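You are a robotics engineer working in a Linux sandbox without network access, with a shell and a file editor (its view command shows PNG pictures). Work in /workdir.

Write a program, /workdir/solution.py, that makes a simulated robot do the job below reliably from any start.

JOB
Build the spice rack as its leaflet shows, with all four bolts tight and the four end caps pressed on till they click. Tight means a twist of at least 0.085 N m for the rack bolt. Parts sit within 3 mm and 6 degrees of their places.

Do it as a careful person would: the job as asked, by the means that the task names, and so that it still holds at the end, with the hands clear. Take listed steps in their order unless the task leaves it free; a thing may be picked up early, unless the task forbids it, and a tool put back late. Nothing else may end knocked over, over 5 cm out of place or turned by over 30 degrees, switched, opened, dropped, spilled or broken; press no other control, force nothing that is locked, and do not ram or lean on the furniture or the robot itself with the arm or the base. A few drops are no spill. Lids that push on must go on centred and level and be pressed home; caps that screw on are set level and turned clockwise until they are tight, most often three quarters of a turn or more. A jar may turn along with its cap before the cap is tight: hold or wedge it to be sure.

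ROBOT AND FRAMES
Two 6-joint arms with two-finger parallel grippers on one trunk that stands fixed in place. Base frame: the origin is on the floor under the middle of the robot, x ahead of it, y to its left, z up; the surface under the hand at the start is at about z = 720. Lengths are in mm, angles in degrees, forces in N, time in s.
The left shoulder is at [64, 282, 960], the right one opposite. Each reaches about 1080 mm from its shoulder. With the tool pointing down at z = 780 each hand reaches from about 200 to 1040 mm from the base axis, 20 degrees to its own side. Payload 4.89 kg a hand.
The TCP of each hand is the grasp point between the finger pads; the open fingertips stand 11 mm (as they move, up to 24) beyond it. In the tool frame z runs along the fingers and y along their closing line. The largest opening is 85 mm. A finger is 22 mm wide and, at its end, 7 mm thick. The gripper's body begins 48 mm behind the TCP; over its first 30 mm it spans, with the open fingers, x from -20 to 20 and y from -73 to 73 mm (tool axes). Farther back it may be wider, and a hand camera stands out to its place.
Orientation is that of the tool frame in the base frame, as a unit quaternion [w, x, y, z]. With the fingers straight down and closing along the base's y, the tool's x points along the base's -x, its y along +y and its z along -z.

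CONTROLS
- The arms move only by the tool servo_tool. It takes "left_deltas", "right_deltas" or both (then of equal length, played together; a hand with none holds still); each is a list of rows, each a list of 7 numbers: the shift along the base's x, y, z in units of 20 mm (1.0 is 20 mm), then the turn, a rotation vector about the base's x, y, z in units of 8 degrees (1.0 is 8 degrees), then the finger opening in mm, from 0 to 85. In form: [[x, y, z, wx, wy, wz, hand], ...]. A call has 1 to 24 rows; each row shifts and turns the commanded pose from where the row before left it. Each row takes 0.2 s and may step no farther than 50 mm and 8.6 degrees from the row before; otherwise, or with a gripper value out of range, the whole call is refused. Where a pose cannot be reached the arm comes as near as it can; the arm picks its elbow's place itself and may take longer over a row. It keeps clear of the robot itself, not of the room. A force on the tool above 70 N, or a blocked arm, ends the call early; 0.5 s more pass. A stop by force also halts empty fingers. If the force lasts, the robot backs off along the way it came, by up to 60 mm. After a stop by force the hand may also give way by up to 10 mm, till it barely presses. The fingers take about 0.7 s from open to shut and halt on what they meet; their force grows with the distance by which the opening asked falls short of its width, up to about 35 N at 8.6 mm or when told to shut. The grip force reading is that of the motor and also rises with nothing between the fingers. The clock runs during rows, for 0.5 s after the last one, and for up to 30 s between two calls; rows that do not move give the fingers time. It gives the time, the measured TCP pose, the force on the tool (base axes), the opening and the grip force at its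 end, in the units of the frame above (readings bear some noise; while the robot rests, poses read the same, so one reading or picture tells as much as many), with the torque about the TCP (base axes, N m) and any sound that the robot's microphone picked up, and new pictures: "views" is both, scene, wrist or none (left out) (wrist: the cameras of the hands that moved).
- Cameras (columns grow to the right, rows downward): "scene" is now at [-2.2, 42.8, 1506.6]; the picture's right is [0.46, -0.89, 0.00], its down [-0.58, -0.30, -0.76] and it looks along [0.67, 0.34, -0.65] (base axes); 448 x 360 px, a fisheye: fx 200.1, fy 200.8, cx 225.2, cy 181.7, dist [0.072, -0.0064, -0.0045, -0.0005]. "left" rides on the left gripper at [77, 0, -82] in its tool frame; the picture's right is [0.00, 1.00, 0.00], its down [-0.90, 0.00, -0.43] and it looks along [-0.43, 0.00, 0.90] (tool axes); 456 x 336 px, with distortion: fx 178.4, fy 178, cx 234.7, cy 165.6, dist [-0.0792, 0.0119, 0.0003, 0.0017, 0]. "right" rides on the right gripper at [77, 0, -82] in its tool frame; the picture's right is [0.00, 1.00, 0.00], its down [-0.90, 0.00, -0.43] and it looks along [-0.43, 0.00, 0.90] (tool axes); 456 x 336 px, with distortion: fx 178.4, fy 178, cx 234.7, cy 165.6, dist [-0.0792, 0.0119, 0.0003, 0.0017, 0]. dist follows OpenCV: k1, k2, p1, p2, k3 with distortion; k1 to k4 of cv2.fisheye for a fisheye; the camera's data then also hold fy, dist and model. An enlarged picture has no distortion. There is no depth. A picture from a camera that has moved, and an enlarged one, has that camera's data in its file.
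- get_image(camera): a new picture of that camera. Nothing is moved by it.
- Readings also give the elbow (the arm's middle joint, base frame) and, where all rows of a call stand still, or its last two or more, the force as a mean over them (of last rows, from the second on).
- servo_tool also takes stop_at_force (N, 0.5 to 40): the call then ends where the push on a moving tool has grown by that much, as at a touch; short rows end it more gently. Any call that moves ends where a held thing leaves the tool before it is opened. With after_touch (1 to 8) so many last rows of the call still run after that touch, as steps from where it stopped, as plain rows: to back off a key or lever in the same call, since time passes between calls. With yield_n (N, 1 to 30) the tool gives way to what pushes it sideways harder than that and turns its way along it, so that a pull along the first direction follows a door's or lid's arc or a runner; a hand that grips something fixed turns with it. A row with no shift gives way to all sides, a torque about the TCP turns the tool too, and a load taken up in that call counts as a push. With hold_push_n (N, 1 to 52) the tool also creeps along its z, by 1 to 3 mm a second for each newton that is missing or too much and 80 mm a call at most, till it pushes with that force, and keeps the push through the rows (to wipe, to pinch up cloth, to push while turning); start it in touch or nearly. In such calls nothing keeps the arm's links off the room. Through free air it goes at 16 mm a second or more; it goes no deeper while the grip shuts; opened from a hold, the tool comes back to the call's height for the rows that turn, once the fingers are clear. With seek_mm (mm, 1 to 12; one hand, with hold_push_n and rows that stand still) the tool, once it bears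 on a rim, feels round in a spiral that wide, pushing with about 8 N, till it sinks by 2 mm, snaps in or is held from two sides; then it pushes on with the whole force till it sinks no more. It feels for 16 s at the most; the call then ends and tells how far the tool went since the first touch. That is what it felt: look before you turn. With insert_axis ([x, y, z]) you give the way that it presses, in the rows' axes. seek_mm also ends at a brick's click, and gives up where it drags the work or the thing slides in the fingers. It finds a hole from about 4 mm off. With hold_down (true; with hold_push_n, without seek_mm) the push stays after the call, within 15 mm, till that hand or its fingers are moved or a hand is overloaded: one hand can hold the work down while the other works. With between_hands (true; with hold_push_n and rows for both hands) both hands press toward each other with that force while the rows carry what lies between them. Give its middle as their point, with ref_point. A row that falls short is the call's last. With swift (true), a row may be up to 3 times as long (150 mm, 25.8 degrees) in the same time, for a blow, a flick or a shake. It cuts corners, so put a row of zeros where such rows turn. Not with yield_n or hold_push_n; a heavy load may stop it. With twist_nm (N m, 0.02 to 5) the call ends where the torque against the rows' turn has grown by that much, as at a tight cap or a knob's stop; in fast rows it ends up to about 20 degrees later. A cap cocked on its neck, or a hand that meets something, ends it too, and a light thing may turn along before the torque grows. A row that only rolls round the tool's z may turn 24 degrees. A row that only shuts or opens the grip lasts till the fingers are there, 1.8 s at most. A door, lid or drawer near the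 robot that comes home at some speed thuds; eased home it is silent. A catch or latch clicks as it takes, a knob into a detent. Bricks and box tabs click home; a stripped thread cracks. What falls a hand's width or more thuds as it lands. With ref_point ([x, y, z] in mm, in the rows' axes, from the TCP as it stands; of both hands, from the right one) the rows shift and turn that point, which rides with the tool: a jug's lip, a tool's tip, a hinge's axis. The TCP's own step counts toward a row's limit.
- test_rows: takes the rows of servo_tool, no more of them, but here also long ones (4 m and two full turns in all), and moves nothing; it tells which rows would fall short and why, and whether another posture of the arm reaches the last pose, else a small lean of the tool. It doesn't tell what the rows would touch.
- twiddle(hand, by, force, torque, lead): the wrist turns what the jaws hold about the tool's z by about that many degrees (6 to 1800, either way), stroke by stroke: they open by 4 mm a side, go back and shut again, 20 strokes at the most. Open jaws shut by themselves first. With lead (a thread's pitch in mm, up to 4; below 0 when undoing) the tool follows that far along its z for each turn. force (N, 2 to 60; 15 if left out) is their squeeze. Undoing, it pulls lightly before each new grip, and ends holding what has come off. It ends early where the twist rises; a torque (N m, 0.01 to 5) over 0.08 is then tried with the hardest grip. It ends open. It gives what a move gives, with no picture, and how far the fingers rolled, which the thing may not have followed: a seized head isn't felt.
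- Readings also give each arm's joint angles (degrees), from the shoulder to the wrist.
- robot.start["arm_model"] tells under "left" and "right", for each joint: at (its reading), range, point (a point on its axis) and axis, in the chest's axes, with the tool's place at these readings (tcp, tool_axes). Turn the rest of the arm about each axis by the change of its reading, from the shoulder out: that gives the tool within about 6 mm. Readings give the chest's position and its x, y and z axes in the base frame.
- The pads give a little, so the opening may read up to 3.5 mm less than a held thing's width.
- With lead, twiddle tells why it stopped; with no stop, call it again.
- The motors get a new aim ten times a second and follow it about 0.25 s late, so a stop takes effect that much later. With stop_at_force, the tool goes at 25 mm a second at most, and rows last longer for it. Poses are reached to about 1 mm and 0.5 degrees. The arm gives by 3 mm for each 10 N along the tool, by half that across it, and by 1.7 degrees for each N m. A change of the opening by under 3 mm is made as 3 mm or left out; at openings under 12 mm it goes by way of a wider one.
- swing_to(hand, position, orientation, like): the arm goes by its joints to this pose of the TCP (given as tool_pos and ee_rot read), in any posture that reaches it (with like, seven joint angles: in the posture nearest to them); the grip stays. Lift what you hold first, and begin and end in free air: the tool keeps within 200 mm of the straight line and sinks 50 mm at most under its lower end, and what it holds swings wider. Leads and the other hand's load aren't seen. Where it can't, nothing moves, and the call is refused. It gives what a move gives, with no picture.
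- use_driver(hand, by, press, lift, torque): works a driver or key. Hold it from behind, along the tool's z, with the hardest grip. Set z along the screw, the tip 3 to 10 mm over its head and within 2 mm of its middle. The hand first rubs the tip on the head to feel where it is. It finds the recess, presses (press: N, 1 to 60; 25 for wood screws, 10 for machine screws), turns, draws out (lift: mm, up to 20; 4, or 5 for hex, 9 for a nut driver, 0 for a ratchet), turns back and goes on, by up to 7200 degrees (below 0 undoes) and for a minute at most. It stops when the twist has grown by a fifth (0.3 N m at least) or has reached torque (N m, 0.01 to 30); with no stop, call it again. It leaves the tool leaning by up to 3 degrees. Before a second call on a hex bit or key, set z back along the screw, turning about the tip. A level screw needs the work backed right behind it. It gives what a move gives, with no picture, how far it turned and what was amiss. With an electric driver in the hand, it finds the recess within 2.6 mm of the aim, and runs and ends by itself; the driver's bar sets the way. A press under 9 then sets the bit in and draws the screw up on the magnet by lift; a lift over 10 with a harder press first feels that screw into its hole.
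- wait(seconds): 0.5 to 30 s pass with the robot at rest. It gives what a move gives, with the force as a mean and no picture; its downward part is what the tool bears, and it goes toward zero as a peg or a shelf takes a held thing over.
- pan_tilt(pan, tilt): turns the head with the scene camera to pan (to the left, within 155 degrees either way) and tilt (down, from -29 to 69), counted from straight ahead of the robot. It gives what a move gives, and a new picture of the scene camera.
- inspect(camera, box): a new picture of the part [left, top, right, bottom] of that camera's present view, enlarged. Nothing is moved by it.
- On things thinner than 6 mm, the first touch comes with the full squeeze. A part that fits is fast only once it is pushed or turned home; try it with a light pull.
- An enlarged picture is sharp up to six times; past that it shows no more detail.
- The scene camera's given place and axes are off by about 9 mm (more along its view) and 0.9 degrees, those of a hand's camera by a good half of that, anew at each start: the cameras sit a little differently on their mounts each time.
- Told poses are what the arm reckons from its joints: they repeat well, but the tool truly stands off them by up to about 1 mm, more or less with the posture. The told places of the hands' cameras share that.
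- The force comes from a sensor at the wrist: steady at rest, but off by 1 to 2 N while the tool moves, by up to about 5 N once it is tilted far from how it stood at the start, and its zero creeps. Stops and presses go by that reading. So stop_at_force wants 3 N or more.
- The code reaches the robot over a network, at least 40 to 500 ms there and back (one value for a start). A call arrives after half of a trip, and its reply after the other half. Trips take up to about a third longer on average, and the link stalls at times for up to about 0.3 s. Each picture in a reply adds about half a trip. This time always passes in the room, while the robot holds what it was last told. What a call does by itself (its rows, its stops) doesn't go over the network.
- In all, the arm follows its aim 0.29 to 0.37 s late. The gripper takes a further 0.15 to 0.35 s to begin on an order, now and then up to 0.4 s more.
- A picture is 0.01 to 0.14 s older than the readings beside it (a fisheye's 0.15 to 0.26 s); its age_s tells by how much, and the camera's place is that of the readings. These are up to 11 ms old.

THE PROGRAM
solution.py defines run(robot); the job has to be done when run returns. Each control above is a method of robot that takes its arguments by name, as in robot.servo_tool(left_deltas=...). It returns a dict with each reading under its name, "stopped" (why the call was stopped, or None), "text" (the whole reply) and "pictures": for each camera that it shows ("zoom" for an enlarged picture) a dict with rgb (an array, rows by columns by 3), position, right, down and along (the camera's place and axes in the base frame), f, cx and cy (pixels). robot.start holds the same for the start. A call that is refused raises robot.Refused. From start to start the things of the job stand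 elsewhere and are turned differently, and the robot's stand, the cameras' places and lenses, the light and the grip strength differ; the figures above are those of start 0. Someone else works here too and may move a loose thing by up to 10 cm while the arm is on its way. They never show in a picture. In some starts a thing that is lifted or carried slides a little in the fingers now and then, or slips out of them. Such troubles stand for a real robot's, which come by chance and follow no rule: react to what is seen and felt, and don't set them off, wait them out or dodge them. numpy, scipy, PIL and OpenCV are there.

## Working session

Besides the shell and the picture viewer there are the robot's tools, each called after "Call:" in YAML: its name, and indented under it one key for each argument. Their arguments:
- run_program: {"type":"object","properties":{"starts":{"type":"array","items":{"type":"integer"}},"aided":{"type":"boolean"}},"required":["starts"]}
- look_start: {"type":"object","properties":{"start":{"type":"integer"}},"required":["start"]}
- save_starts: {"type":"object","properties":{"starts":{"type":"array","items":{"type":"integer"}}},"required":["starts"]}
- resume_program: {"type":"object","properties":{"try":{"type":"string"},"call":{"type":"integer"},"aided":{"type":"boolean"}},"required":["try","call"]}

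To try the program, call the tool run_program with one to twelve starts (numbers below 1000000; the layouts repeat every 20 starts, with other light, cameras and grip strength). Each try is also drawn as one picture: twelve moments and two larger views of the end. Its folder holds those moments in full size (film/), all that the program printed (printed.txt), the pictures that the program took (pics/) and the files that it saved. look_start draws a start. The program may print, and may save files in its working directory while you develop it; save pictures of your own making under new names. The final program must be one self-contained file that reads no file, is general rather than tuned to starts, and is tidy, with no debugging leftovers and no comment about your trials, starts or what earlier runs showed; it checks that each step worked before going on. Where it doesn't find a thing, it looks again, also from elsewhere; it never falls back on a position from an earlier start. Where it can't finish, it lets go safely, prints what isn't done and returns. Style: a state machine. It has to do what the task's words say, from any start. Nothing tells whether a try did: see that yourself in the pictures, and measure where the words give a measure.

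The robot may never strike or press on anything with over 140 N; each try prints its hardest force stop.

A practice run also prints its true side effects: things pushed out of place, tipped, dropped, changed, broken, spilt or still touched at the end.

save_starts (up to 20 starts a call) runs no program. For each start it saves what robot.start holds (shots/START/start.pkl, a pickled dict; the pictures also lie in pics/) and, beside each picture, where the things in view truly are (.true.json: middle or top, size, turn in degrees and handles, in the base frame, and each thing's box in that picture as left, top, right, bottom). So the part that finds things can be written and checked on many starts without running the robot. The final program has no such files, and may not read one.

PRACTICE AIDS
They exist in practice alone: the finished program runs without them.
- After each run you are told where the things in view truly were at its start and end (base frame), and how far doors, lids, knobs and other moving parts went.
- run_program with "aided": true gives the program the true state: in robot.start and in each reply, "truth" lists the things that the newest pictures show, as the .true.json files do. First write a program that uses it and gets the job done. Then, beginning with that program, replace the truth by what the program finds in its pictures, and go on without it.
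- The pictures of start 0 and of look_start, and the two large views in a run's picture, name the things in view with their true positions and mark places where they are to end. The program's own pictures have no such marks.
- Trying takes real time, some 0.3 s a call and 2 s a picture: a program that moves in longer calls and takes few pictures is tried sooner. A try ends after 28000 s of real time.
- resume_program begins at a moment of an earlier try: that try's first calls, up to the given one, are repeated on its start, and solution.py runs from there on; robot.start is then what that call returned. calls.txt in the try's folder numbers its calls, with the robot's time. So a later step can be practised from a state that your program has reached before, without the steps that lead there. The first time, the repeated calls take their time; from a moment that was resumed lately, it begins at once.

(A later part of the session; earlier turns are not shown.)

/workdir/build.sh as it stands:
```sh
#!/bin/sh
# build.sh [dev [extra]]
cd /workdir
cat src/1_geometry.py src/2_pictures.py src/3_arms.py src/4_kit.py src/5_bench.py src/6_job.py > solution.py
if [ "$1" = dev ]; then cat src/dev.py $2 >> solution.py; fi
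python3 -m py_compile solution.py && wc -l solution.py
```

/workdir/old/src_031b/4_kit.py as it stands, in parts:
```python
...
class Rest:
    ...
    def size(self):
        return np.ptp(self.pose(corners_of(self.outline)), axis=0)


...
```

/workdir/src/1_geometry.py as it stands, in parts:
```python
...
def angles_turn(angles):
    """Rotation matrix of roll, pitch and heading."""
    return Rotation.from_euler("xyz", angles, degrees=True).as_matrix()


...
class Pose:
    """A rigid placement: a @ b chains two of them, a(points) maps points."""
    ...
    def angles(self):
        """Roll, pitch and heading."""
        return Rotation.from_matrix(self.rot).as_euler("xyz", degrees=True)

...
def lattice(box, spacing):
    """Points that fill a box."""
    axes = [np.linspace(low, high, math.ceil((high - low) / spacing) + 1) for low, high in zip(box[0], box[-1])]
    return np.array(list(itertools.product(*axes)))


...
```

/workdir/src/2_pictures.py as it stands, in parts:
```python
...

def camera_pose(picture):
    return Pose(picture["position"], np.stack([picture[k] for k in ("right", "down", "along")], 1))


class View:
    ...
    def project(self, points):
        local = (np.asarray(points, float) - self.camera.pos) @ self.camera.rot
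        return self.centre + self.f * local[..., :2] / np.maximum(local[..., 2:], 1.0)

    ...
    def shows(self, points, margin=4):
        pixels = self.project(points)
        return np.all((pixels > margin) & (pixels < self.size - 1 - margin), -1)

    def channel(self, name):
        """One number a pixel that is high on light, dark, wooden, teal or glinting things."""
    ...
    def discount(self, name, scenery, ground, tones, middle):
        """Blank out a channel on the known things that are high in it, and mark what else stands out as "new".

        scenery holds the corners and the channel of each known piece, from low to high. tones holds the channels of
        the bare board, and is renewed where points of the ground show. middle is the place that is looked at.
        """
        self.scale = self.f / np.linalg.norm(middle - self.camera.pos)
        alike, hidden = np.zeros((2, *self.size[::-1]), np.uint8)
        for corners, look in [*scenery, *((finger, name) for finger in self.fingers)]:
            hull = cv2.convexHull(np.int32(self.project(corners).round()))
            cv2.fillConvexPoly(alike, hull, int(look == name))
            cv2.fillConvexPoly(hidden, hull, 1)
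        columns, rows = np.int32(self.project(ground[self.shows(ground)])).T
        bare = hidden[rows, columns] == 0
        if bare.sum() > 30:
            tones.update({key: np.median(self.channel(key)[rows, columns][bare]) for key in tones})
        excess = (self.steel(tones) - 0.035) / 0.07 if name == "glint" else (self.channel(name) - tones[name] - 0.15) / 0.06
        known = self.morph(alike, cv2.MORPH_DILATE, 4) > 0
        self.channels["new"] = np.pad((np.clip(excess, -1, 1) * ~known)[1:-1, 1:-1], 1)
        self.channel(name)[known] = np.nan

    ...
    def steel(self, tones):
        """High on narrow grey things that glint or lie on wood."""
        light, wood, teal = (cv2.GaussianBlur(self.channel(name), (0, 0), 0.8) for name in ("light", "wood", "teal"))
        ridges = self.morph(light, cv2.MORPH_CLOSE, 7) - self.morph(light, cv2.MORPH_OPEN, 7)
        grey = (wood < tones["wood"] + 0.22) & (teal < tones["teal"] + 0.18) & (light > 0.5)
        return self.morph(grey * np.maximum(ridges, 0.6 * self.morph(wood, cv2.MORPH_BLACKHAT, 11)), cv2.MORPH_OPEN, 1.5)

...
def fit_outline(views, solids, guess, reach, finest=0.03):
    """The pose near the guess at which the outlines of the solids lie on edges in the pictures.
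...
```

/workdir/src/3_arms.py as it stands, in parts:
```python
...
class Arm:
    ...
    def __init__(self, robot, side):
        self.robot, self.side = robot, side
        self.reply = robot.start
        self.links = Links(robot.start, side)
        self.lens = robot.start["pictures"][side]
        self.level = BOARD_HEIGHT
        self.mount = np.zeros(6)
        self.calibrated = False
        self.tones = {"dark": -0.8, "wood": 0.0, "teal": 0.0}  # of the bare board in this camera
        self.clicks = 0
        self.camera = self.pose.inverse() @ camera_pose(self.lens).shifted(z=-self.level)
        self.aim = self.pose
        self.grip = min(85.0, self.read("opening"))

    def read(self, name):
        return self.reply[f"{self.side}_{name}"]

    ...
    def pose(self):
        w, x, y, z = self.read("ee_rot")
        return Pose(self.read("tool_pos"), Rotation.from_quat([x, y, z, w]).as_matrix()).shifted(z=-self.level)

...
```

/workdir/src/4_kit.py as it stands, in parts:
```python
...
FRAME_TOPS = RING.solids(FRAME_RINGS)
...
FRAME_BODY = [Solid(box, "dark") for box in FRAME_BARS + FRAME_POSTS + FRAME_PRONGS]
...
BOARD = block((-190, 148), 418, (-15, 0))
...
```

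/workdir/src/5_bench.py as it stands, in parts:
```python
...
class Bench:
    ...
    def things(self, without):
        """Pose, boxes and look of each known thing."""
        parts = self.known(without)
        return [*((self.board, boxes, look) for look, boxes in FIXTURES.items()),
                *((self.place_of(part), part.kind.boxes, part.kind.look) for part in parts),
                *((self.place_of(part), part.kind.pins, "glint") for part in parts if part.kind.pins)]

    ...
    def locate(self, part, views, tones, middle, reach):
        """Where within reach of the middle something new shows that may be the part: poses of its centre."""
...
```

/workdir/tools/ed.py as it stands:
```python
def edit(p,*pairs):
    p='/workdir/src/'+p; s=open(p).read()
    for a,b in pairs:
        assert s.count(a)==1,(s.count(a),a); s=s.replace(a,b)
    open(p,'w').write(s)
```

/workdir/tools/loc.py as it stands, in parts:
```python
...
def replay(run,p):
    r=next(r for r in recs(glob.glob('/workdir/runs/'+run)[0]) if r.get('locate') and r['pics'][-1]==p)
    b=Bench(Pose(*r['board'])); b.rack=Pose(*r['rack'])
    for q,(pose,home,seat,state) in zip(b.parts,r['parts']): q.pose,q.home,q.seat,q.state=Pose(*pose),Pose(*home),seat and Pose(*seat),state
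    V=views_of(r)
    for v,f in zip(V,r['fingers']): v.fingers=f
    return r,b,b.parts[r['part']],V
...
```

```bash
cd /workdir && sed -n 290,550p src/6_job.py; cat tools/loc.py
```

```text
        self.plan = next(filter(None, plans()), None)
        if not self.plan:
            return self.drag
        self.use(self.plan.arm)
        self.arm.grip = self.plan.grasp.opening
        if self.plan.rest:
            self.plan.part.shifts += self.plan.grasp.rough
            return self.pick
        if not self.survey_rack() and not astray:
            raise Trouble("the rack is not seen")
        return self.find_part

    def find_part(self):
        part = self.plan.part
        if part.state == "stock":
            self.look_again(part)
        if part.state == "missing":
            raise Trouble(f"the {part.kind.name} is not where it was")
        self.plan = self.bench.choose_plan({part: part.pose}, self.seat, [self.arm], part.kind.grasps)
        return self.pick if self.plan else self.next_job

    def pick(self):
        arm, plan, kind = self.arm, self.plan, self.job.kind
        tool = plan.start @ plan.grasp.tool
        arm.grip = plan.grasp.opening
        above = tool.shifted(*APPROACH * way_out(tool))
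        arm.travel(above, CLEAR_HEIGHT)
        arm.settle(above, 0.5, kind.lever)
        blocked = arm.feel_down(tool.pos[2], 5, 3, way_out(tool)) and arm.pose.pos[2] > tool.pos[2] + 1.5
        if blocked or not plan.grasp.least < arm.set_grip(0) < plan.grasp.width + 2:
            plan.part.failed.append(tool)
            plan.part.state, self.trail = "missing", [plan.start.pos]
            raise Trouble(f"the fingers did not get hold of the {kind.name}")
        error = arm.pose.inverse() @ tool
        self.held = nudge(np.r_[error.pos, turn_vector(error.rot)] * (1, 0, 1, 0, 1, 0)) @ plan.grasp.tool.inverse()
        arm.move(arm.aim.shifted(z=25), step=8)
        return self.carry

    def carry(self):
        arm, plan, kind = self.arm, self.plan, self.job.kind
        tool = plan.goal @ self.held.inverse()
        hang = max(hand.pos[2] - (hand @ self.held)(kind.points)[:, 2].min() for hand in (arm.aim, tool))
        arm.travel(tool.shifted(z=kind.entry + 25), CLEAR_HEIGHT + max(0.0, hang - tip_reach(0)))
        return self.insert

    def check_hold(self):
        """Measure how the part sits along the fingers. A short one that seems far off has slid down in them."""
        kind, tool = self.job.kind, self.arm.pose
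        guess, short = tool @ self.held, not kind.long
        views = [self.arm.look(guess(kind.shown), 14)]
        fit = fit_outline(views, kind.in_hand, guess, (5, 0, 0, 0, 0, 0))
        far = apart(fit.pose.pos, guess.pos) > (1.5 if short else 2)
        if short and far:
            fit = fit_outline(views, kind.in_hand, guess, (0, 0, 6, 0, 0, 0))
        if fit.share > 0.4 and (short or far or kind is ROD):
            self.held = tool.inverse() @ fit.pose

    def insert(self):
        """Lower the part by feel; where it stands on something, lift it and try a little aside."""
        arm, plan, kind = self.arm, self.plan, self.job.kind
        for number, (along, across, twist) in enumerate(TRIES):
            if twist and kind.small:
                continue
            if arm.read("opening") < plan.grasp.least:
                raise Slipped("the fingers are empty")
            if not plan.rest and not (number and kind.long):
                self.check_hold()
            offset = Pose((1.1 * along, 1.1 * across, 0), yaw=math.degrees(twist / max(kind.lever, 1)))
            tool = plan.goal @ offset @ self.held.inverse()
            above = tool.shifted(z=kind.entry + (10 if number else 5))
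            arm.move(above)
            arm.settle(above, 0.35, kind.lever)
            arm.feel_down(tool.pos[2] - 10, 6)
            self.gap = arm.pose.pos[2] - tool.pos[2]
            if self.gap < (15 if plan.rest and plan.rest.use == "bare" else max(kind.leeway, 3 * bool(plan.rest))):
                return self.release
            arm.move(above.shifted(z=10), step=10)
        raise Trouble(f"the {kind.name} does not go into its place")

    def release(self):
        plan, part = self.plan, self.plan.part
        part.pose, part.rest = plan.goal, plan.rest or part.kind.rests[0]
        if not plan.rest:
            part.seat, part.state = self.job.seat, "stock"
        elif apart(plan.goal.pos, part.home.pos) < 3 and not plan.rest.roll:
            part.pose, part.state = part.home, "stock"
        else:
            part.state, self.trail = "missing", [plan.goal.pos]
        self.held = None
        self.arm.set_grip(min(85.0, plan.grasp.width + 5))
        self.arm.move(self.arm.aim.shifted(z=25), step=10)
        return self.next_job if plan.rest else self.check_seat

    def check_seat(self):
        """See that the part lies in its seat; if it was let go above it, feel that it has sunk in."""
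        kind, seat = self.job.kind, self.seat
        part = next(part for part in self.bench.parts if part.seat is self.job.seat)
        fits = (self.measure(kind, kind.on_rack, seat, 5, heading) for heading in (0, 50))
        fit = next((fit for fit in fits if fit.share > 0.5 and apart(fit.pose.pos, seat.pos) < 3), None)
        if not fit:
            part.seat, part.state, self.trail = None, "missing", [seat.pos]
            raise Trouble(f"the {kind.name} is not seen in its seat")
        if not -2 < self.gap < 1.5:
            gap = self.gauge(Pose(fit.pose((0, 0, kind.boxes[0][-1, 2])), yaw=wrap(seat.yaw, 180)))
            if gap > 2:
                part.seat, part.state, self.trail = None, "missing", [seat.pos]
                raise Trouble(f"the {kind.name} stands {gap:.0f} mm over its seat")
        return self.job_done

    # ------------------------------------------------------------ states: making fast

    def tighten(self):
        """Turn the bolt down with the fingers till the wrist feels the torque, and feel that its head is down."""
        arm, seat = self.arm, self.seat
        fit = self.measure(BOLT, BOLT.on_rack, seat, 3)
        head = Pose(fit.pose.pos if fit.share > 0.5 else seat.pos)
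        lowest = head.pos[2] - BOLT_TRAVEL - 4.8
        if self.attempts > 1:
            head = head.shifted(z=self.gauge(head))
        tool = head @ tips_at(0, 0, -5.2)
        arm.grip = BOLT.grasps[0].opening
        arm.travel(tool.shifted(z=12), CLEAR_HEIGHT)
        arm.settle(tool.shifted(z=12))
        if arm.feel_down(tool.pos[2], 4, 2) and arm.pose.pos[2] > tool.pos[2] + 1.5:
            raise Trouble("the fingers do not get down round the bolt")
        rolled, tight = 0.0, False
        while not tight and rolled < 3600:
            reply = arm.twiddle(by=1800, lead=1.0, torque=TORQUES[min(self.attempts // 2, len(TORQUES) - 1)])
            rolled += max(reply["fingers rolled"], 200)
            tight = "rose to the torque" in (reply["stopped"] or "")
            height = max(lowest + tip_reach(0), tool.pos[2] - rolled / 360)
            if not tight and arm.pose.pos[2] > height + 1:
                arm.feel_down(height)
        arm.move(arm.aim.shifted(z=55), step=15)
        gap = self.gauge(head.at_height(seat.pos[2])) + BOLT_TRAVEL
        if not tight or gap > 1.5:
            raise Trouble("the bolt is not tight")
        return self.job_done

    def press(self):
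        """Push on the cap with the shut fingertips till it clicks, unless it is felt to be home already."""
        arm, clicks = self.arm, self.arm.clicks
        gap = self.touch(self.seat)
        if abs(gap) > 3:
            raise Trouble("the cap is not felt in its post")
        zero = arm.read("ft_force")[2]
        while arm.clicks == clicks and arm.read("ft_force")[2] - zero < 48 and arm.aim.pos[2] > arm.pose.pos[2] - 50:
            if arm.play([arm.aim.shifted(z=-2), arm.aim.shifted(z=-4), arm.aim.shifted(z=-4)]):
                break
        arm.move(arm.pose.shifted(z=25), step=10)
        if arm.clicks == clicks and gap > -0.4 * CAP_TRAVEL:
            raise Trouble("the cap did not click")
        return self.job_done

    # ------------------------------------------------------------ states: when something went wrong

    def after_trouble(self, trouble):
        print(f"trouble: {trouble}")
        self.attempts += 1 if self.arm else 10
        if self.attempts > MOST_ATTEMPTS + 4:
            return self.finish
        if not self.arm:
            return self.find_kit
        self.arm.aim = self.arm.pose
        if self.held and isinstance(trouble, Slipped):
            self.lose_hold()
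        if not self.held:
            return self.back_off
        if self.plan.goal is self.plan.start:
            return self.set_down
        self.plan = replace(self.plan, goal=self.plan.start, rest=self.plan.part.rest)
        return self.carry

    def lose_hold(self):
        part, place = self.plan.part, self.arm.pose @ self.held
        self.trail = [self.plan.start.pos, place.pos * (1, 1, 0)]
        if apart(place.pos, self.plan.goal.pos) < 20:
            part.pose, part.rest = self.plan.goal, self.plan.rest or part.kind.rests[0]
            self.trail = [part.pose.pos]
        part.state, self.held = "missing", None

    def set_down(self):
        """Lower the part onto whatever is under it and let go."""
        try:
            self.arm.feel_down(self.arm.aim.pos[2] - (self.arm.aim @ self.held)(self.job.kind.points)[:, 2].min() - 15, 5, 4)
        finally:
            self.lose_hold()
        return self.back_off

    def back_off(self):
        arm = self.arm
        arm.set_grip(min(85.0, max(arm.read("opening") + 5, 12)))
        if arm.aim.pos[2] < CLEAR_HEIGHT:
            arm.move(arm.drawn_in(arm.aim.shifted(z=40)), step=10)
        return self.next_job

    def find_missing(self):
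        """Measure the neighbours that a falling part may have shoved, then search for the part itself."""
        bench, kind, trail = self.bench, self.job.kind, self.trail
        part = bench.loose(kind, "missing")[0]
        for other in bench.loose(kind, "stock"):
            if apart(other.pose.pos, part.pose.pos) < 100:
                self.use_arm_for(other.pose.pos)
                self.look_again(other)
        self.trail = trail
        if not self.search(part, 8):
            part.state = "lost"
            raise Trouble(f"the {kind.name} is not found")
        miss = part.pose(middle_of(kind.on_rack)) - self.seat(middle_of(kind.on_rack))
        if not part.rest.roll and np.linalg.norm(miss * (1, 1, 0.6)) < 2:
            part.seat, self.gap = self.job.seat, kind.leeway
        return self.next_job

    def find_lost(self):
        """Search the whole board for a part that was not found near its place."""
        part = self.bench.loose(self.job.kind, "lost")[0]
        self.trail = [part.pose.pos]
        return self.next_job if self.search(part, 30) else self.finish

    def drag(self):
        """Draw a part that the fingers cannot get round into the open, or tip it over."""
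        for part in self.bench.loose(self.job.kind, "astray") or self.bench.loose(self.job.kind, "stock"):
            self.use_arm_for(part.pose.pos)
            arm, path = self.arm, self.bench.drag_path(part, self.arm)
            part.shifts += 1
            if part.state == "astray" or path:
                part.state, self.trail = "missing", [part.pose.pos]
            if not path:
                continue
            arm.grip = 0.0
            arm.travel(path[0].shifted(z=14), CLEAR_HEIGHT)
            arm.settle(path[0].shifted(z=14))
            if not arm.feel_down(path[0].pos[2] - 8):
                raise Trouble(f"the {part.kind.name} is not felt")
            path = [tool.shifted(z=arm.aim.pos[2] - path[0].pos[2]) for tool in path[1:]]
            arm.play(path, hold_push_n=6)
            arm.aim = arm.pose
            arm.move(arm.aim.shifted(z=40), step=10)
            part.pose = part.pose.shifted(*(path[-1].pos - path[0].pos)[:2])
            return self.next_job
        self.attempts += 8
        raise Trouble(f"no {self.job.kind.name} can be taken")

    def finish(self):
        try:
            if self.arm:
                self.park(self.arm)
        except (Trouble, self.robot.Refused) as trouble:
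            print(f"trouble: {trouble}")
        for job in self.jobs:
            print(f"not done: {job.action} the {job.kind.name} at {job.seat.pos[:2].round()} of the rack")
        if not self.jobs:
            print("the spice rack is built")


def run(robot):
    Builder(robot).run()
"""loc.py RUN:pic ... : replay locate (+identify with I=1), sheet of evidence"""
exec(open('/workdir/tools/base.py').read())
def replay(run,p):
    r=next(r for r in recs(glob.glob('/workdir/runs/'+run)[0]) if r.get('locate') and r['pics'][-1]==p)
    b=Bench(Pose(*r['board'])); b.rack=Pose(*r['rack'])
    for q,(pose,home,seat,state) in zip(b.parts,r['parts']): q.pose,q.home,q.seat,q.state=Pose(*pose),Pose(*home),seat and Pose(*seat),state
    V=views_of(r)
    for v,f in zip(V,r['fingers']): v.fingers=f
    return r,b,b.parts[r['part']],V
if __name__=='__main__':
    ims=[]; S=float(os.environ.get('S',.7))
    for a in sys.argv[1:]:
        run,ps=a.split(':')
        for p in map(int,ps.split(',')):
            r,b,part,V=replay(run,p); t=time.time(); k=part.kind
            f=b.locate(part,V,r['tones'],r['middle'],r['reach']); out='%s p%d %s -> %s'%(run,p,k.name,[(q.pos.round().tolist(),q.angles.round().tolist()) for q in f]); fit=None
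            if f and os.environ.get('I'):
                fit,rest=b.identify(part,V,f[0]); mid={'slat':-7,'side frame':-42,'upper shelf':3.3,'bolt':-8.5,'guard rod':0,'end cap':-9.3}[k.name]; c=fit.pose((0,0,mid))+(0,0,735)
                T=min(r['truths'],key=lambda t:np.linalg.norm(t['centre']-c),default=None)
                out+='\n     %s %s rest %s %.2f/%.2f'%(fit.pose.pos.round(1),fit.pose.angles.round(),rest and k.rests.index(rest),fit.score,fit.share)+(' T-d %s tilt %s'%((T['centre']-c).round(1),T['tilt']) if T else '')
            print(out,'%.0fs'%(time.time()-t),flush=True)
            for v in V:
                im=ev(v) if not os.environ.get('RAW') else (255*(v.picture['rgb']/255.)**.7).astype(np.uint8)
                if fit and rest:
                    for _,_,px,_ in edges_of(v,rest.outline,fit.pose):
                        for u in px: cv2.circle(im,(int(u[0]),int(u[1])),1,(0,255,0),-1)
                elif f and not k.small:
                    for u in v.project(f[0](k.core-k.centre)): cv2.circle(im,(int(u[0]),int(u[1])),1,(0,255,0),-1)
                for q in f if k.small else (): cv2.circle(im,tuple(int(u) for u in v.project(q.pos)),int(12*v.scale),(255,255,0),1)
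                ims.append(cv2.resize(im,None,fx=S,fy=S,interpolation=cv2.INTER_AREA))
            cv2.putText(ims[-len(V)],'%s p%d'%(run[-2:],p),(2,12),0,.42,(255,255,0)); ims+=[ims[-1]*0]*(4-len(V))
    sheet(ims,4)
```

```bash
cd /workdir && cat tools/base.py | head -40; RAW=1 I=1 S=0.8 python3 tools/loc.py 032_start2:70,74,82 032_start7:33,37,68
```

```text
exec(open('/workdir/tools/off.py').read())
import time
st=pickle.load(open('/workdir/shots/4/start.pkl','rb'))
class R: start=st
arms=[Arm(R,'right'),Arm(R,'left')]
def bench_at(c,upto):
    b=Bench(Pose((*c,0))); jobs=[j for j in leaflet() if j.action=='fit']
    for j in jobs[:upto]: b.loose(j.kind,'stock')[0].seat=j.seat
    return b,jobs[upto]
def case(c,upto,pos,h,ri):
    b,j=bench_at(c,upto); p=b.loose(j.kind,'stock')[0]; rest=j.kind.rests[ri]
    p.pose=Pose(pos,turn([0,0,h])@rest.pose.rot); p.rest=rest; p.state='astray'
    return b,j,p
def vw(run,ps,level,mount):
    z=zooms('/workdir/runs/'+run); return [View(load(z[p-1]),level,np.array(mount)) for p in ps]
def ev(v):
    e=v.channels['new']; im=v.picture['rgb'].copy()//2
    im[...,0]+=np.uint8(127*np.clip(e,0,1)); im[...,2]+=np.uint8(100*(e==0)); return im
032_start2 p70 upper shelf -> [([620.0, 132.0, 16.0], [-0.0, 1.0, 90.0])]
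     [619.8 130.2  16.5] [-1.  0. 90.] rest 1 2.12/0.98 T-d [-0.8 -0.2  0.2] tilt 0 5s
032_start2 p74 upper shelf -> [] 5s
032_start2 p82 upper shelf -> [] 5s
032_start7 p33 side frame -> [([673.0, 357.0, 10.0], [92.0, 2.0, -179.0])]
     [670.5 395.8   7.7] [  96.    1. -178.] rest 2 0.89/0.65 T-d [-0.8 -0.1  7.8] tilt 102 10s
032_start7 p37 side frame -> [] 9s
032_start7 p68 side frame -> [] 9s
```

View /tmp/m.png

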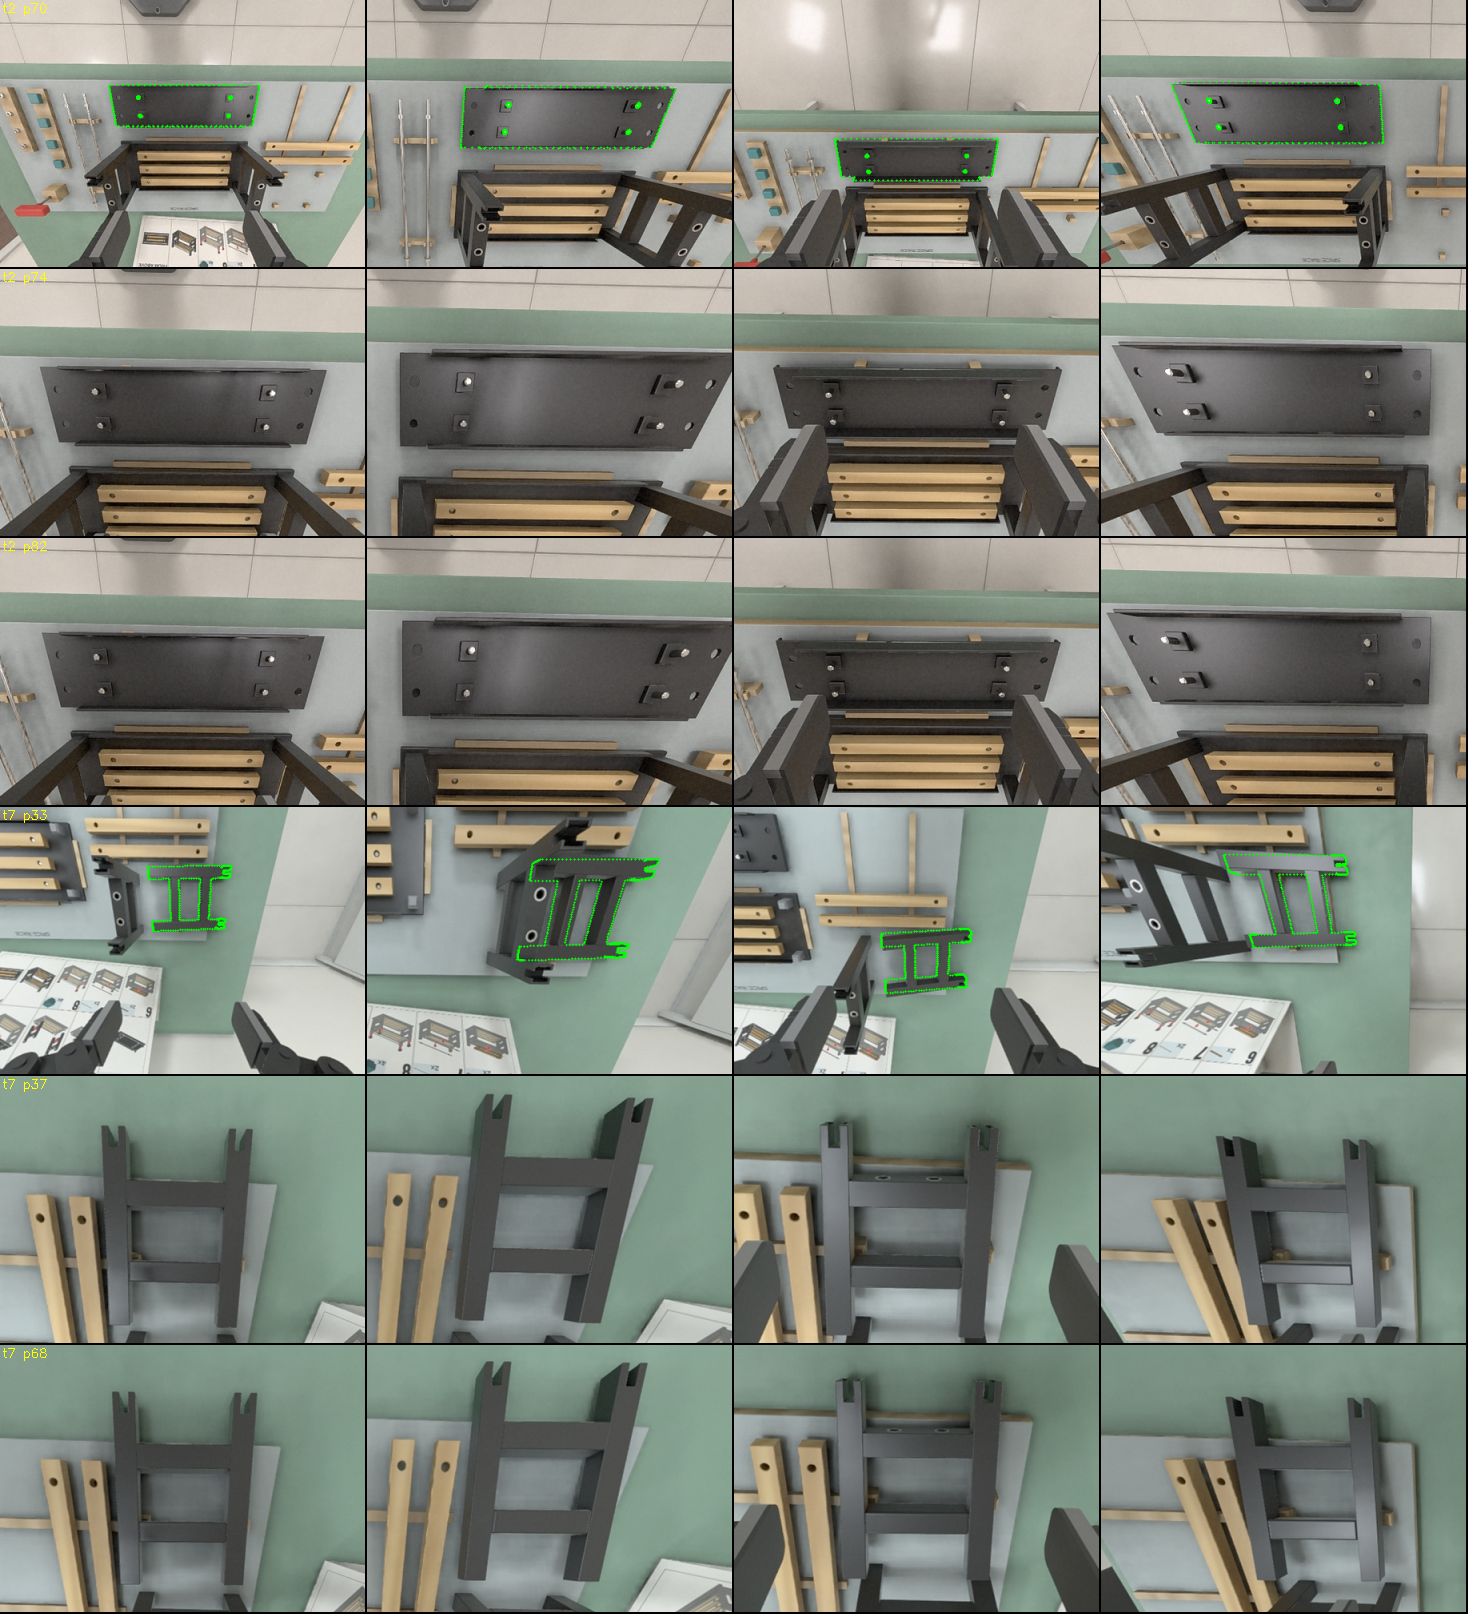

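```bash
cd /workdir && cat > /tmp/t2.py <<'E'
src=open('/workdir/tools/loc.py').read().split("if __name__")[0]; exec(src)
for a in sys.argv[1:]:
    run,ps=a.split(':')
    for p in map(int,ps.split(',')):
        r,b,part,V=replay(run,p)
        scenery = [(pose(box), look) for pose, boxes, look in b.things(part) for box in boxes if look != "plain"]
        ground=b.board(lattice(BOARD * (1, 1, 0), 6)); out=[]
        for v in V:
            hidden=np.zeros(v.size[::-1],np.uint8)
            for c in [c for c,_ in scenery]+list(v.fingers): cv2.fillConvexPoly(hidden,cv2.convexHull(np.int32(v.project(c).round())),1)
            cols,rows=np.int32(v.project(ground[v.shows(ground)])).T; bare=hidden[rows,cols]==0
            L=v.channel('light')[rows,cols][bare]
            out.append('%d:%s'%(bare.sum(),' '.join('%.2f'%x for x in np.percentile(L,[5,20,50,70,85,95]))))
        print(run[-6:],p,part.kind.name[:6],' | '.join(out))
E
python3 /tmp/t2.py 032_start2:70,74,82,36,51 032_start7:33,37,68,76 032_start12:82,86 032_start9:60,72,76,33,49
```

```text
start2 70 upper  4439:0.42 0.63 0.77 0.80 0.82 0.84 | 3087:0.46 0.59 0.70 0.75 0.78 0.80 | 2840:0.37 0.44 0.75 0.79 0.81 0.82 | 3267:0.42 0.59 0.70 0.73 0.76 0.78
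start2 74 upper  1590:0.35 0.42 0.58 0.71 0.76 0.81 | 1269:0.39 0.45 0.55 0.65 0.72 0.78 | 1349:0.29 0.39 0.46 0.69 0.78 0.81 | 1435:0.39 0.46 0.61 0.68 0.74 0.79
start2 82 upper  1643:0.34 0.41 0.58 0.69 0.75 0.79 | 1267:0.38 0.44 0.53 0.63 0.70 0.76 | 1353:0.28 0.38 0.46 0.68 0.76 0.79 | 1412:0.39 0.45 0.60 0.66 0.72 0.76
start2 36 side f 1398:0.34 0.57 0.67 0.70 0.71 0.73 | 874:0.43 0.64 0.72 0.75 0.77 0.79 | 1016:0.30 0.34 0.60 0.73 0.77 0.78
start2 51 side f 1522:0.38 0.65 0.73 0.77 0.78 0.81 | 831:0.43 0.64 0.71 0.73 0.76 0.77 | 1325:0.35 0.39 0.71 0.80 0.82 0.83 | 2087:0.34 0.60 0.73 0.76 0.78 0.79
start7 33 side f 1560:0.43 0.54 0.72 0.80 0.82 0.83 | 1159:0.34 0.43 0.71 0.76 0.77 0.79 | 2259:0.45 0.58 0.75 0.79 0.82 0.84 | 1133:0.42 0.54 0.68 0.75 0.81 0.83
start7 37 side f 959:0.39 0.44 0.58 0.66 0.74 0.83 | 793:0.40 0.45 0.54 0.64 0.67 0.72 | 822:0.37 0.45 0.57 0.66 0.74 0.79 | 1115:0.39 0.52 0.69 0.73 0.78 0.80
start7 68 side f 1076:0.38 0.43 0.57 0.66 0.73 0.81 | 843:0.42 0.46 0.57 0.65 0.69 0.74 | 932:0.38 0.43 0.57 0.67 0.73 0.76 | 1239:0.41 0.54 0.67 0.71 0.76 0.78
start7 76 side f 883:0.35 0.40 0.52 0.60 0.66 0.76 | 757:0.40 0.46 0.52 0.64 0.69 0.73 | 775:0.37 0.44 0.54 0.64 0.73 0.77 | 1048:0.38 0.51 0.68 0.72 0.77 0.80
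tart12 82 upper  4357:0.49 0.70 0.81 0.84 0.86 0.88 | 3030:0.50 0.66 0.79 0.83 0.85 0.87 | 2224:0.39 0.45 0.75 0.82 0.85 0.87 | 3221:0.48 0.65 0.79 0.83 0.86 0.89
tart12 86 upper  1621:0.42 0.49 0.67 0.74 0.80 0.85 | 1412:0.44 0.50 0.67 0.76 0.83 0.86 | 1123:0.31 0.43 0.47 0.75 0.82 0.87 | 1438:0.44 0.53 0.67 0.74 0.79 0.84
start9 60 side f 2187:0.69 0.74 0.77 0.78 0.80 0.82 | 1632:0.69 0.74 0.77 0.79 0.81 0.83 | 2801:0.56 0.69 0.82 0.84 0.85 0.87 | 1739:0.75 0.79 0.82 0.82 0.83 0.83
start9 72 side f 3203:0.49 0.71 0.78 0.80 0.82 0.84 | 2380:0.49 0.69 0.79 0.81 0.83 0.84 | 2429:0.50 0.63 0.78 0.82 0.83 0.84 | 2801:0.50 0.72 0.78 0.80 0.81 0.82
start9 76 side f 1154:0.45 0.52 0.66 0.72 0.76 0.79 | 982:0.41 0.44 0.61 0.70 0.76 0.79 | 1120:0.44 0.50 0.75 0.83 0.84 0.85 | 1200:0.45 0.52 0.72 0.80 0.83 0.85
start9 33 slat 1243:0.57 0.68 0.81 0.85 0.89 0.91 | 1068:0.55 0.65 0.77 0.81 0.83 0.85 | 1277:0.59 0.70 0.76 0.79 0.81 0.82 | 1203:0.60 0.71 0.81 0.86 0.88 0.90
start9 49 side f 1204:0.37 0.59 0.71 0.74 0.82 0.84 | 708:0.45 0.63 0.74 0.78 0.81 0.83 | 930:0.36 0.38 0.61 0.75 0.80 0.82 | 1652:0.34 0.55 0.74 0.80 0.83 0.84
```

```bash
cd /workdir && cat > /tmp/e.py <<'E'
exec(open('/workdir/tools/ed.py').read())
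edit('2_pictures.py',('''            tones.update({key: np.median(self.channel(key)[rows, columns][bare]) for key in tones})
        excess = (self.steel(tones) - 0.035) / 0.07 if name == "glint" else (self.channel(name) - tones[name] - 0.15) / 0.06
''','''            for key, (percent, _) in TONES.items():
                tones[key] = np.percentile(self.channel(key)[rows, columns][bare], percent)
        if name == "glint":
            excess = (self.steel(tones) - 0.035) / 0.07
        else:
            excess = (self.channel(name) - tones[name] - TONES[name][1]) / 0.06
'''),('''def camera_pose(picture):''','''# For a channel: which percentile over the board gives its bare tone, and by how much a part is higher than that.
TONES = {"dark": (5, 0.24), "wood": (50, 0.15), "teal": (50, 0.15)}


def camera_pose(picture):'''))
edit('3_arms.py',('"dark": -0.8,','"dark": -0.82,'))
E
python3 /tmp/e.py; cat tools/off.py | head -20; ./build.sh; I=1 S=0.6 python3 tools/loc.py 032_start2:70,74,82,36,51 032_start7:33,37,68,76 
```

```text
"""offline helpers"""
import json,glob,pickle,sys,os
for f in ('1_geometry','2_pictures','3_arms','4_kit','5_bench','6_job'): exec(open('/workdir/src/%s.py'%f).read())
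np.set_printoptions(precision=2,suppress=True,linewidth=200)
KINDS={k.name:k for k in (SLAT,FRAME,SHELF,BOLT,ROD,CAP)}
def load(f):
    p=json.load(open(f+'.json')); p={k:(np.array(v) if isinstance(v,list) else v) for k,v in p.items()}
    p['rgb']=cv2.imread(f+'.png')[...,::-1].copy(); return p
def zooms(run): return sorted((f[:-4] for f in glob.glob(run+'/pics/*_zoom.png')),key=lambda f:int(os.path.basename(f).split('_')[0]))
def recs(run):
    z=zooms(run); out=pickle.load(open(run+'/rec.pkl','rb'))
    for r in out:
        if 'pic' in r: r['pics']=[r['pic']]; r['cams']=[r['cam']]
        r['files']=[z[p-1] for p in r['pics']]; r['run']=run
    return out
def views_of(r):
    out=[]
    for f,c in zip(r['files'],r['cams']):
        v=View(load(f),735.); v.camera=Pose(*c); out.append(v)
    return out
1826 solution.py
032_start2 p70 upper shelf -> [([620.0, 129.0, 19.0], [-0.0, 2.0, -89.0])]
     [619.8 130.2  16.6] [  1.  -0. -90.] rest 1 2.12/0.98 T-d [-0.8 -0.2  0.1] tilt 0 5s
032_start2 p74 upper shelf -> [([620.0, 129.0, 14.0], [5.0, 1.0, -90.0])]
     [619.5 130.3  16.6] [  0.  -0. -90.] rest 1 1.93/0.92 T-d [-0.5 -0.3  0.1] tilt 0 5s
032_start2 p82 upper shelf -> [([621.0, 131.0, 16.0], [2.0, -0.0, 90.0])]
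     [619.4 130.3  16.7] [ 0.  0. 90.] rest 1 1.91/0.93 T-d [-0.4 -0.3  0. ] tilt 0 4s
032_start2 p36 side frame -> [([830.0, 389.0, 85.0], [-179.0, -2.0, 180.0])]
     [831.8 390.1 122.3] [-0.  0.  0.] rest 1 1.81/0.88 T-d [ 0.4  0.  -0.3] tilt 0 6s
032_start2 p51 side frame -> [([830.0, 478.0, 81.0], [-178.0, -1.0, -180.0])]
     [832.4 479.9 121.7] [-0.  0. -0.] rest 1 1.91/0.87 T-d [-0.3  0.4  0.3] tilt 0 8s
032_start7 p33 side frame -> [([674.0, 357.0, 7.0], [91.0, 1.0, -179.0])]
     [670.7 395.6   5.1] [  93.   -0. -178.] rest 2 0.82/0.60 T-d [-1.1  0.3 12.6] tilt 102 10s
032_start7 p37 side frame -> [([675.0, 355.0, 11.0], [90.0, 6.0, -179.0])]
     [675.6 313.7  10.3] [90. -7.  3.] rest 2 0.44/0.31 T-d [-2.3 -1.6  9.7] tilt 102 10s
032_start7 p68 side frame -> [([673.0, 356.0, 16.0], [98.0, -0.0, -178.0])]
     [669.6 395.1  10.3] [ 101.   -0. -179.] rest 2 0.78/0.63 T-d [0.5 0.1 1.6] tilt 102 9s
032_start7 p76 side frame -> [([676.0, 356.0, 14.0], [96.0, -0.0, -179.0])]
     [671.4 313.   27.6] [78.  0.  1.] rest 2 0.74/0.51 T-d [ 0.5 -0.1  1.1] tilt 102 10s
```

View /tmp/m.png

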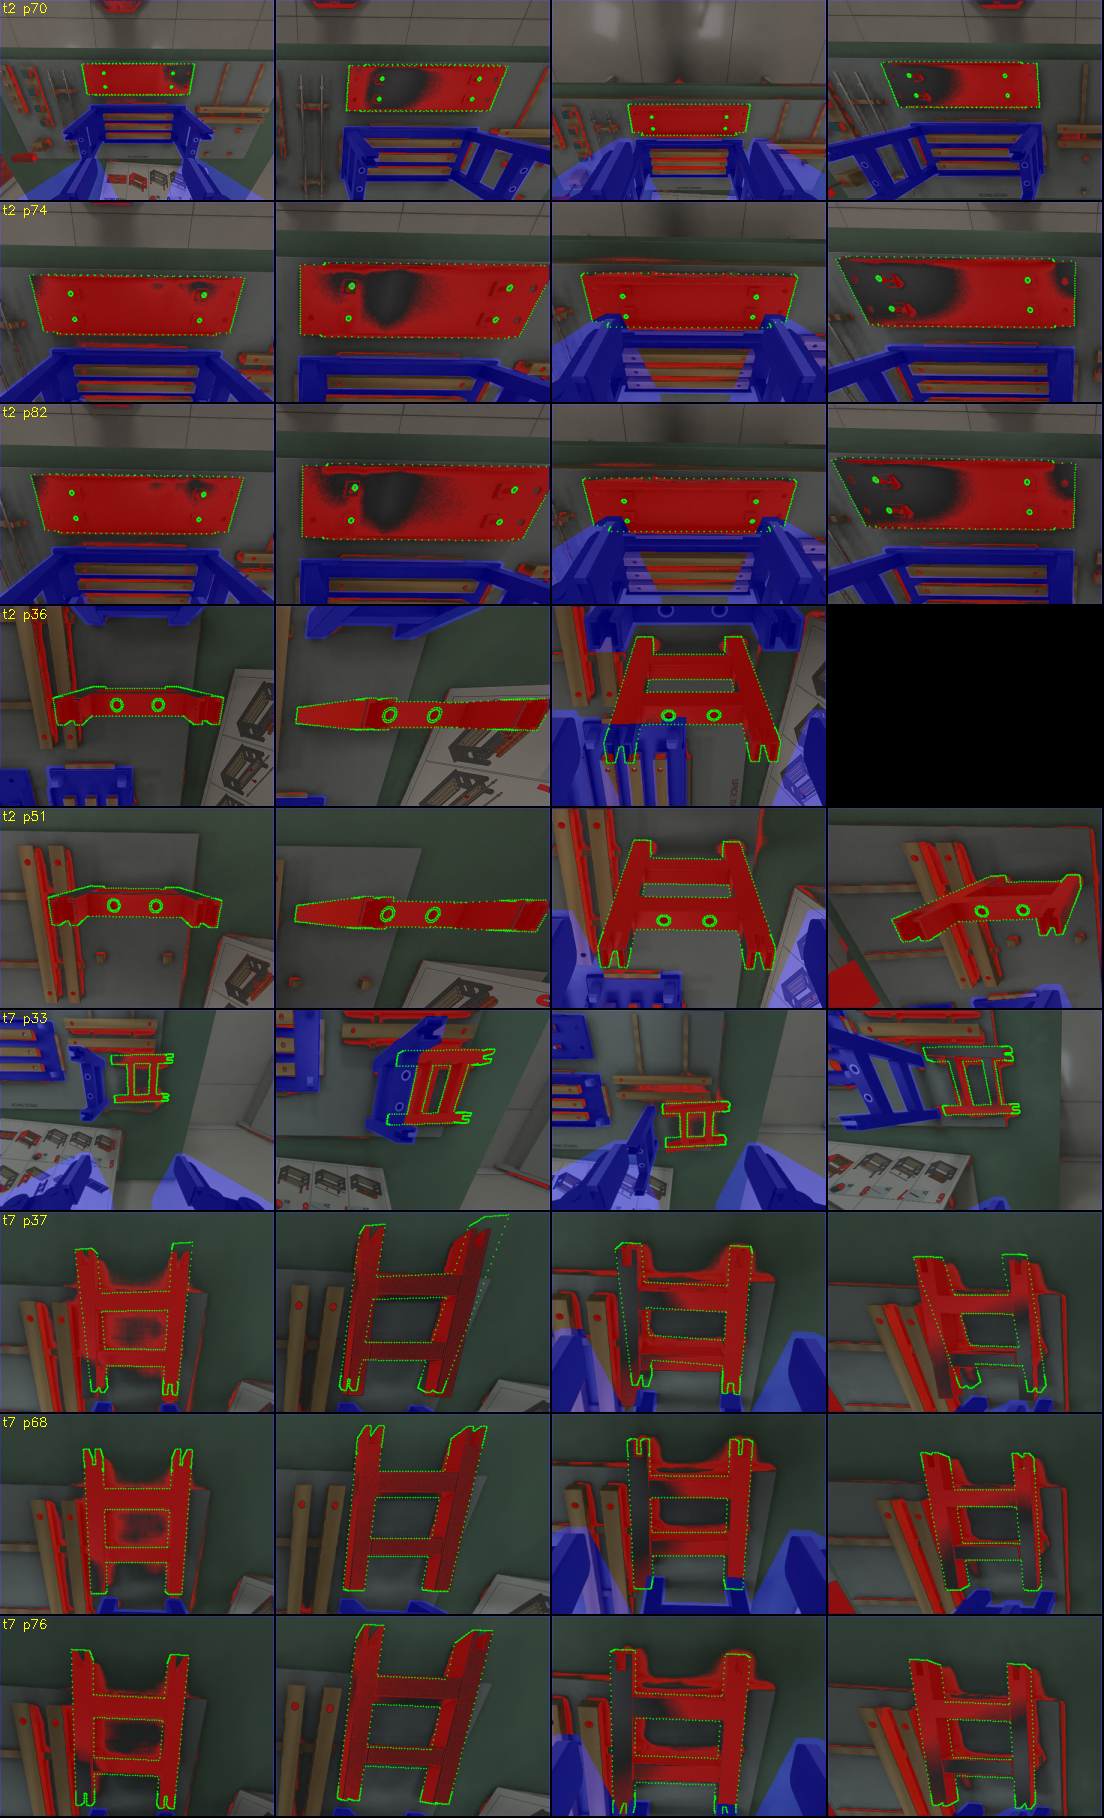

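```bash
cd /workdir && cat > /tmp/t2.py <<'E'
src=open('/workdir/tools/loc.py').read().split("if __name__")[0]; exec(src)
for a in sys.argv[1:]:
    run,ps=a.split(':')
    for p in map(int,ps.split(',')):
        r,b,part,V=replay(run,p); k=part.kind
        f=b.locate(part,V,r['tones'],r['middle'],r['reach'])
        if not f: print(run,p,'none'); continue
        for twin in k.twins:
            pose=f[0]@Pose(rot=angles_turn(twin))@Pose(-k.centre)
            if abs(pose.angles[0]-90)>50: pose=f[0]@Pose(yaw=180)@Pose(rot=angles_turn(twin))@Pose(-k.centre)
            if abs(pose.angles[0]-90)>50: continue
            out=[]; t=time.time()
            for reach in (12,12,6,3):
                fit=fit_outline(V,FRAME_BODY,pose,reach,0.3 if reach>3 else .03); pose=fit.pose; out.append('%.2f/%.2f'%(fit.score,fit.share))
            g=fit_outline(V,FRAME_TOPS,pose,(1.5,1.5,1.5,0,0,0)); h=fit_outline(V,FRAME_BODY+FRAME_TOPS,pose,2)
            print(run,p,twin,out,pose.pos.round(),pose.angles.round(),'tops %.2f all %.2f/%.2f'%(g.score,h.score,h.share),'%.1fs'%(time.time()-t),flush=True)
E
python3 /tmp/t2.py 032_start7:37,68,76 032_start9:76,60,72; grep -n "locate\|ident\|examine" runs/032_start9/log.txt | head -40
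```

```text
032_start7 37 (0, 0, 0) ['0.52/0.36', '0.55/0.38', '0.60/0.40', '0.65/0.46'] [670. 394.   6.] [ 102.    4. -178.] tops 0.21 all 0.57/0.43 2.4s
032_start7 37 (0, 180, 0) ['0.45/0.31', '0.58/0.38', '0.63/0.40', '0.64/0.43'] [672. 312.  25.] [78. -2.  2.] tops -0.01 all 0.50/0.35 2.5s
032_start7 68 (0, 0, 0) ['0.66/0.49', '0.68/0.53', '0.69/0.53', '0.84/0.68'] [669. 395.  10.] [ 102.    0. -179.] tops 0.19 all 0.70/0.57 2.6s
032_start7 68 (0, 180, 0) ['0.69/0.51', '0.61/0.39', '0.68/0.51', '0.70/0.51'] [671. 313.  28.] [78.  0.  1.] tops 0.05 all 0.54/0.42 2.7s
032_start7 76 (0, 0, 0) ['0.83/0.65', '0.83/0.65', '0.83/0.65', '0.84/0.66'] [670. 395.  10.] [ 102.   -0. -179.] tops 0.30 all 0.72/0.58 2.5s
032_start7 76 (0, 180, 0) ['0.64/0.43', '0.66/0.46', '0.73/0.51', '0.74/0.51'] [671. 313.  28.] [78.  0.  1.] tops 0.05 all 0.57/0.42 2.5s
032_start9 76 (0, 0, 0) ['0.83/0.57', '0.83/0.57', '0.83/0.57', '0.83/0.56'] [730. 246.  28.] [81.  1. 86.] tops 0.02 all 0.65/0.45 2.7s
032_start9 76 (0, 180, 0) ['1.10/0.75', '1.10/0.75', '1.10/0.75', '1.10/0.76'] [647. 252.  15.] [ 99.  -0. -94.] tops 0.25 all 0.91/0.64 2.7s
032_start9 60 none
032_start9 72 (0, 0, 0) ['0.98/0.71', '0.98/0.71', '0.98/0.71', '0.98/0.71'] [730. 245.  28.] [82.  0. 86.] tops -0.00 all 0.72/0.55 2.1s
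032_start9 72 (0, 180, 0) ['1.14/0.78', '1.14/0.78', '1.14/0.78', '1.14/0.78'] [648. 252.  14.] [ 99.  -0. -95.] tops -0.02 all 0.92/0.68 1.6s
33: 197 #108     locate p29 4 views at [717. 226.  30.] -> [719. 226.  16.] cpu 8
34: 211 #116     locate p33 4 views at [719. 226.  16.] -> [719. 226.  13.] cpu 11
35: 211 #116     identify 4 views [718.8 225.5  19.6] [-0. -0. 87.] rest 0 2.02/1.00 T-d [ 0.2 -0.5  0.4] yaw -93.0 tilt 0
36: 211 #116   examine p33 True [718.8 225.5  19.6] [ 0. -0. 87.] rest 0 T-d [ 0.2 -0.5  0.4] yaw -93.0 tilt 0 cpu 13
55: 300 #167     locate p45 4 views at [882. 281.  30.] -> [881. 282.  80.] cpu 20
56: 319 #175     locate p49 4 views at [881. 282.  80.] -> [882. 281.  83.] cpu 26
57: 319 #175     identify 4 views [881.1 281.2 121.8] [   1.    0. -180.] rest 1 1.46/0.87 T-d [-0.3 -0.7  0.2] yaw -90.0 tilt 0
58: 319 #175   examine p49 True [881.1 281.2 122.3] [   1.    0. -180.] rest 1 T-d [-0.3 -0.7 -0.3] yaw -90.0 tilt 0 cpu 27
76: 400 #220     locate p60 4 views at [882. 191.  30.] -> cpu 36
77: 419 #228     locate p64 4 views at [909. 126.  30.] -> cpu 45
78: 437 #236     locate p68 4 views at [909. 256.  30.] -> cpu 54
79: 456 #244     locate p72 4 views at [779. 126.  30.] -> [690. 246.  24.] cpu 62
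80: 475 #252     locate p76 4 views at [690. 246.  24.] -> [688. 249.  17.] cpu 70
81: 475 #252     identify 4 views [647.3 252.   14.8] [ 99.  -0. -94.] rest 2 1.10/0.76 T-d [ 0.3 -0.9  0.7] yaw 172.0 tilt 99
82: 475 #252   examine p76 True [647.3 252.   14.8] [ 99.  -0. -94.] rest 2 T-d [ 0.3 -0.9  0.7] yaw 172.0 tilt 99 cpu 71
89: 537 #278     locate p80 4 views at [899. 111.  30.] -> [901. 112.  78.] cpu 78
90: 555 #286     locate p84 4 views at [901. 112.  78.] -> [899. 115.  80.] cpu 82
91: 555 #286     identify 4 views [899.7 112.1 121.3] [ -0.  -0. 136.] rest 1 1.63/0.92 T-d [ 0.2 -1.2  0.7] yaw -135.0 tilt 0
92: 555 #286   examine p84 True [899.7 112.1 122.1] [ -0.  -0. 136.] rest 1 T-d [ 0.2 -1.2 -0.1] yaw -135.0 tilt 0 cpu 83
101: 589 #304     locate p90 4 views at [900. 112.  30.] -> [887. 113.  81.] cpu 89
102: 603 #312     locate p94 4 views at [887. 113.  81.] -> [887. 116.  79.] cpu 94
103: 603 #312     identify 4 views [886.9 113.7 121.9] [ -0.  -0. 134.] rest 1 1.60/0.92 T-d [ 0.  -1.9  0.1] yaw -137.0 tilt 0
104: 603 #312   examine p94 True [886.9 113.7 122.1] [ -0.  -0. 134.] rest 1 T-d [ 0.  -1.9 -0.1] yaw -137.0 tilt 0 cpu 95
124: 714 #373     locate p113 4 views at [670. -70.  30.] -> [673. -70.  17.] cpu 102
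125: 730 #381     locate p117 4 views at [673. -70.  17.] -> cpu 107
126: 730 #381   examine p117 False [673. -70.  17.] cpu 107
127: 744 #389     locate p121 4 views at [ 650. -134.   30.] -> [673. -69.  14.] cpu 112
128: 762 #397     locate p125 4 views at [673. -69.  14.] -> cpu 117
129: 762 #397   examine p125 False [673. -69.  14.] cpu 117
130: 778 #405     locate p129 4 views at [650.  -4.  30.] -> [673. -69.  17.] cpu 122
131: 794 #413     locate p133 4 views at [673. -69.  17.] -> cpu 126
132: 794 #413   examine p133 False [673. -69.  17.] cpu 126
133: 811 #422     locate p137 4 views at [ 780. -134.   30.] -> [676. -70.  10.] cpu 131
134: 828 #430     locate p141 4 views at [676. -70.  10.] -> cpu 135
135: 828 #430   examine p141 False [676. -70.  10.] cpu 135
136: 841 #438     locate p145 4 views at [780.  -4.  30.] -> [678. -69.  11.] cpu 140
137: 859 #446     locate p149 4 views at [678. -69.  11.] -> cpu 145
138: 859 #446   examine p149 False [678. -69.  11.] cpu 145
139: 875 #454     locate p153 4 views at [ 650. -264.   30.] -> [ 671. -144.   20.] cpu 151
140: 890 #462     locate p157 4 views at [ 671. -144.   20.] -> cpu 156
```

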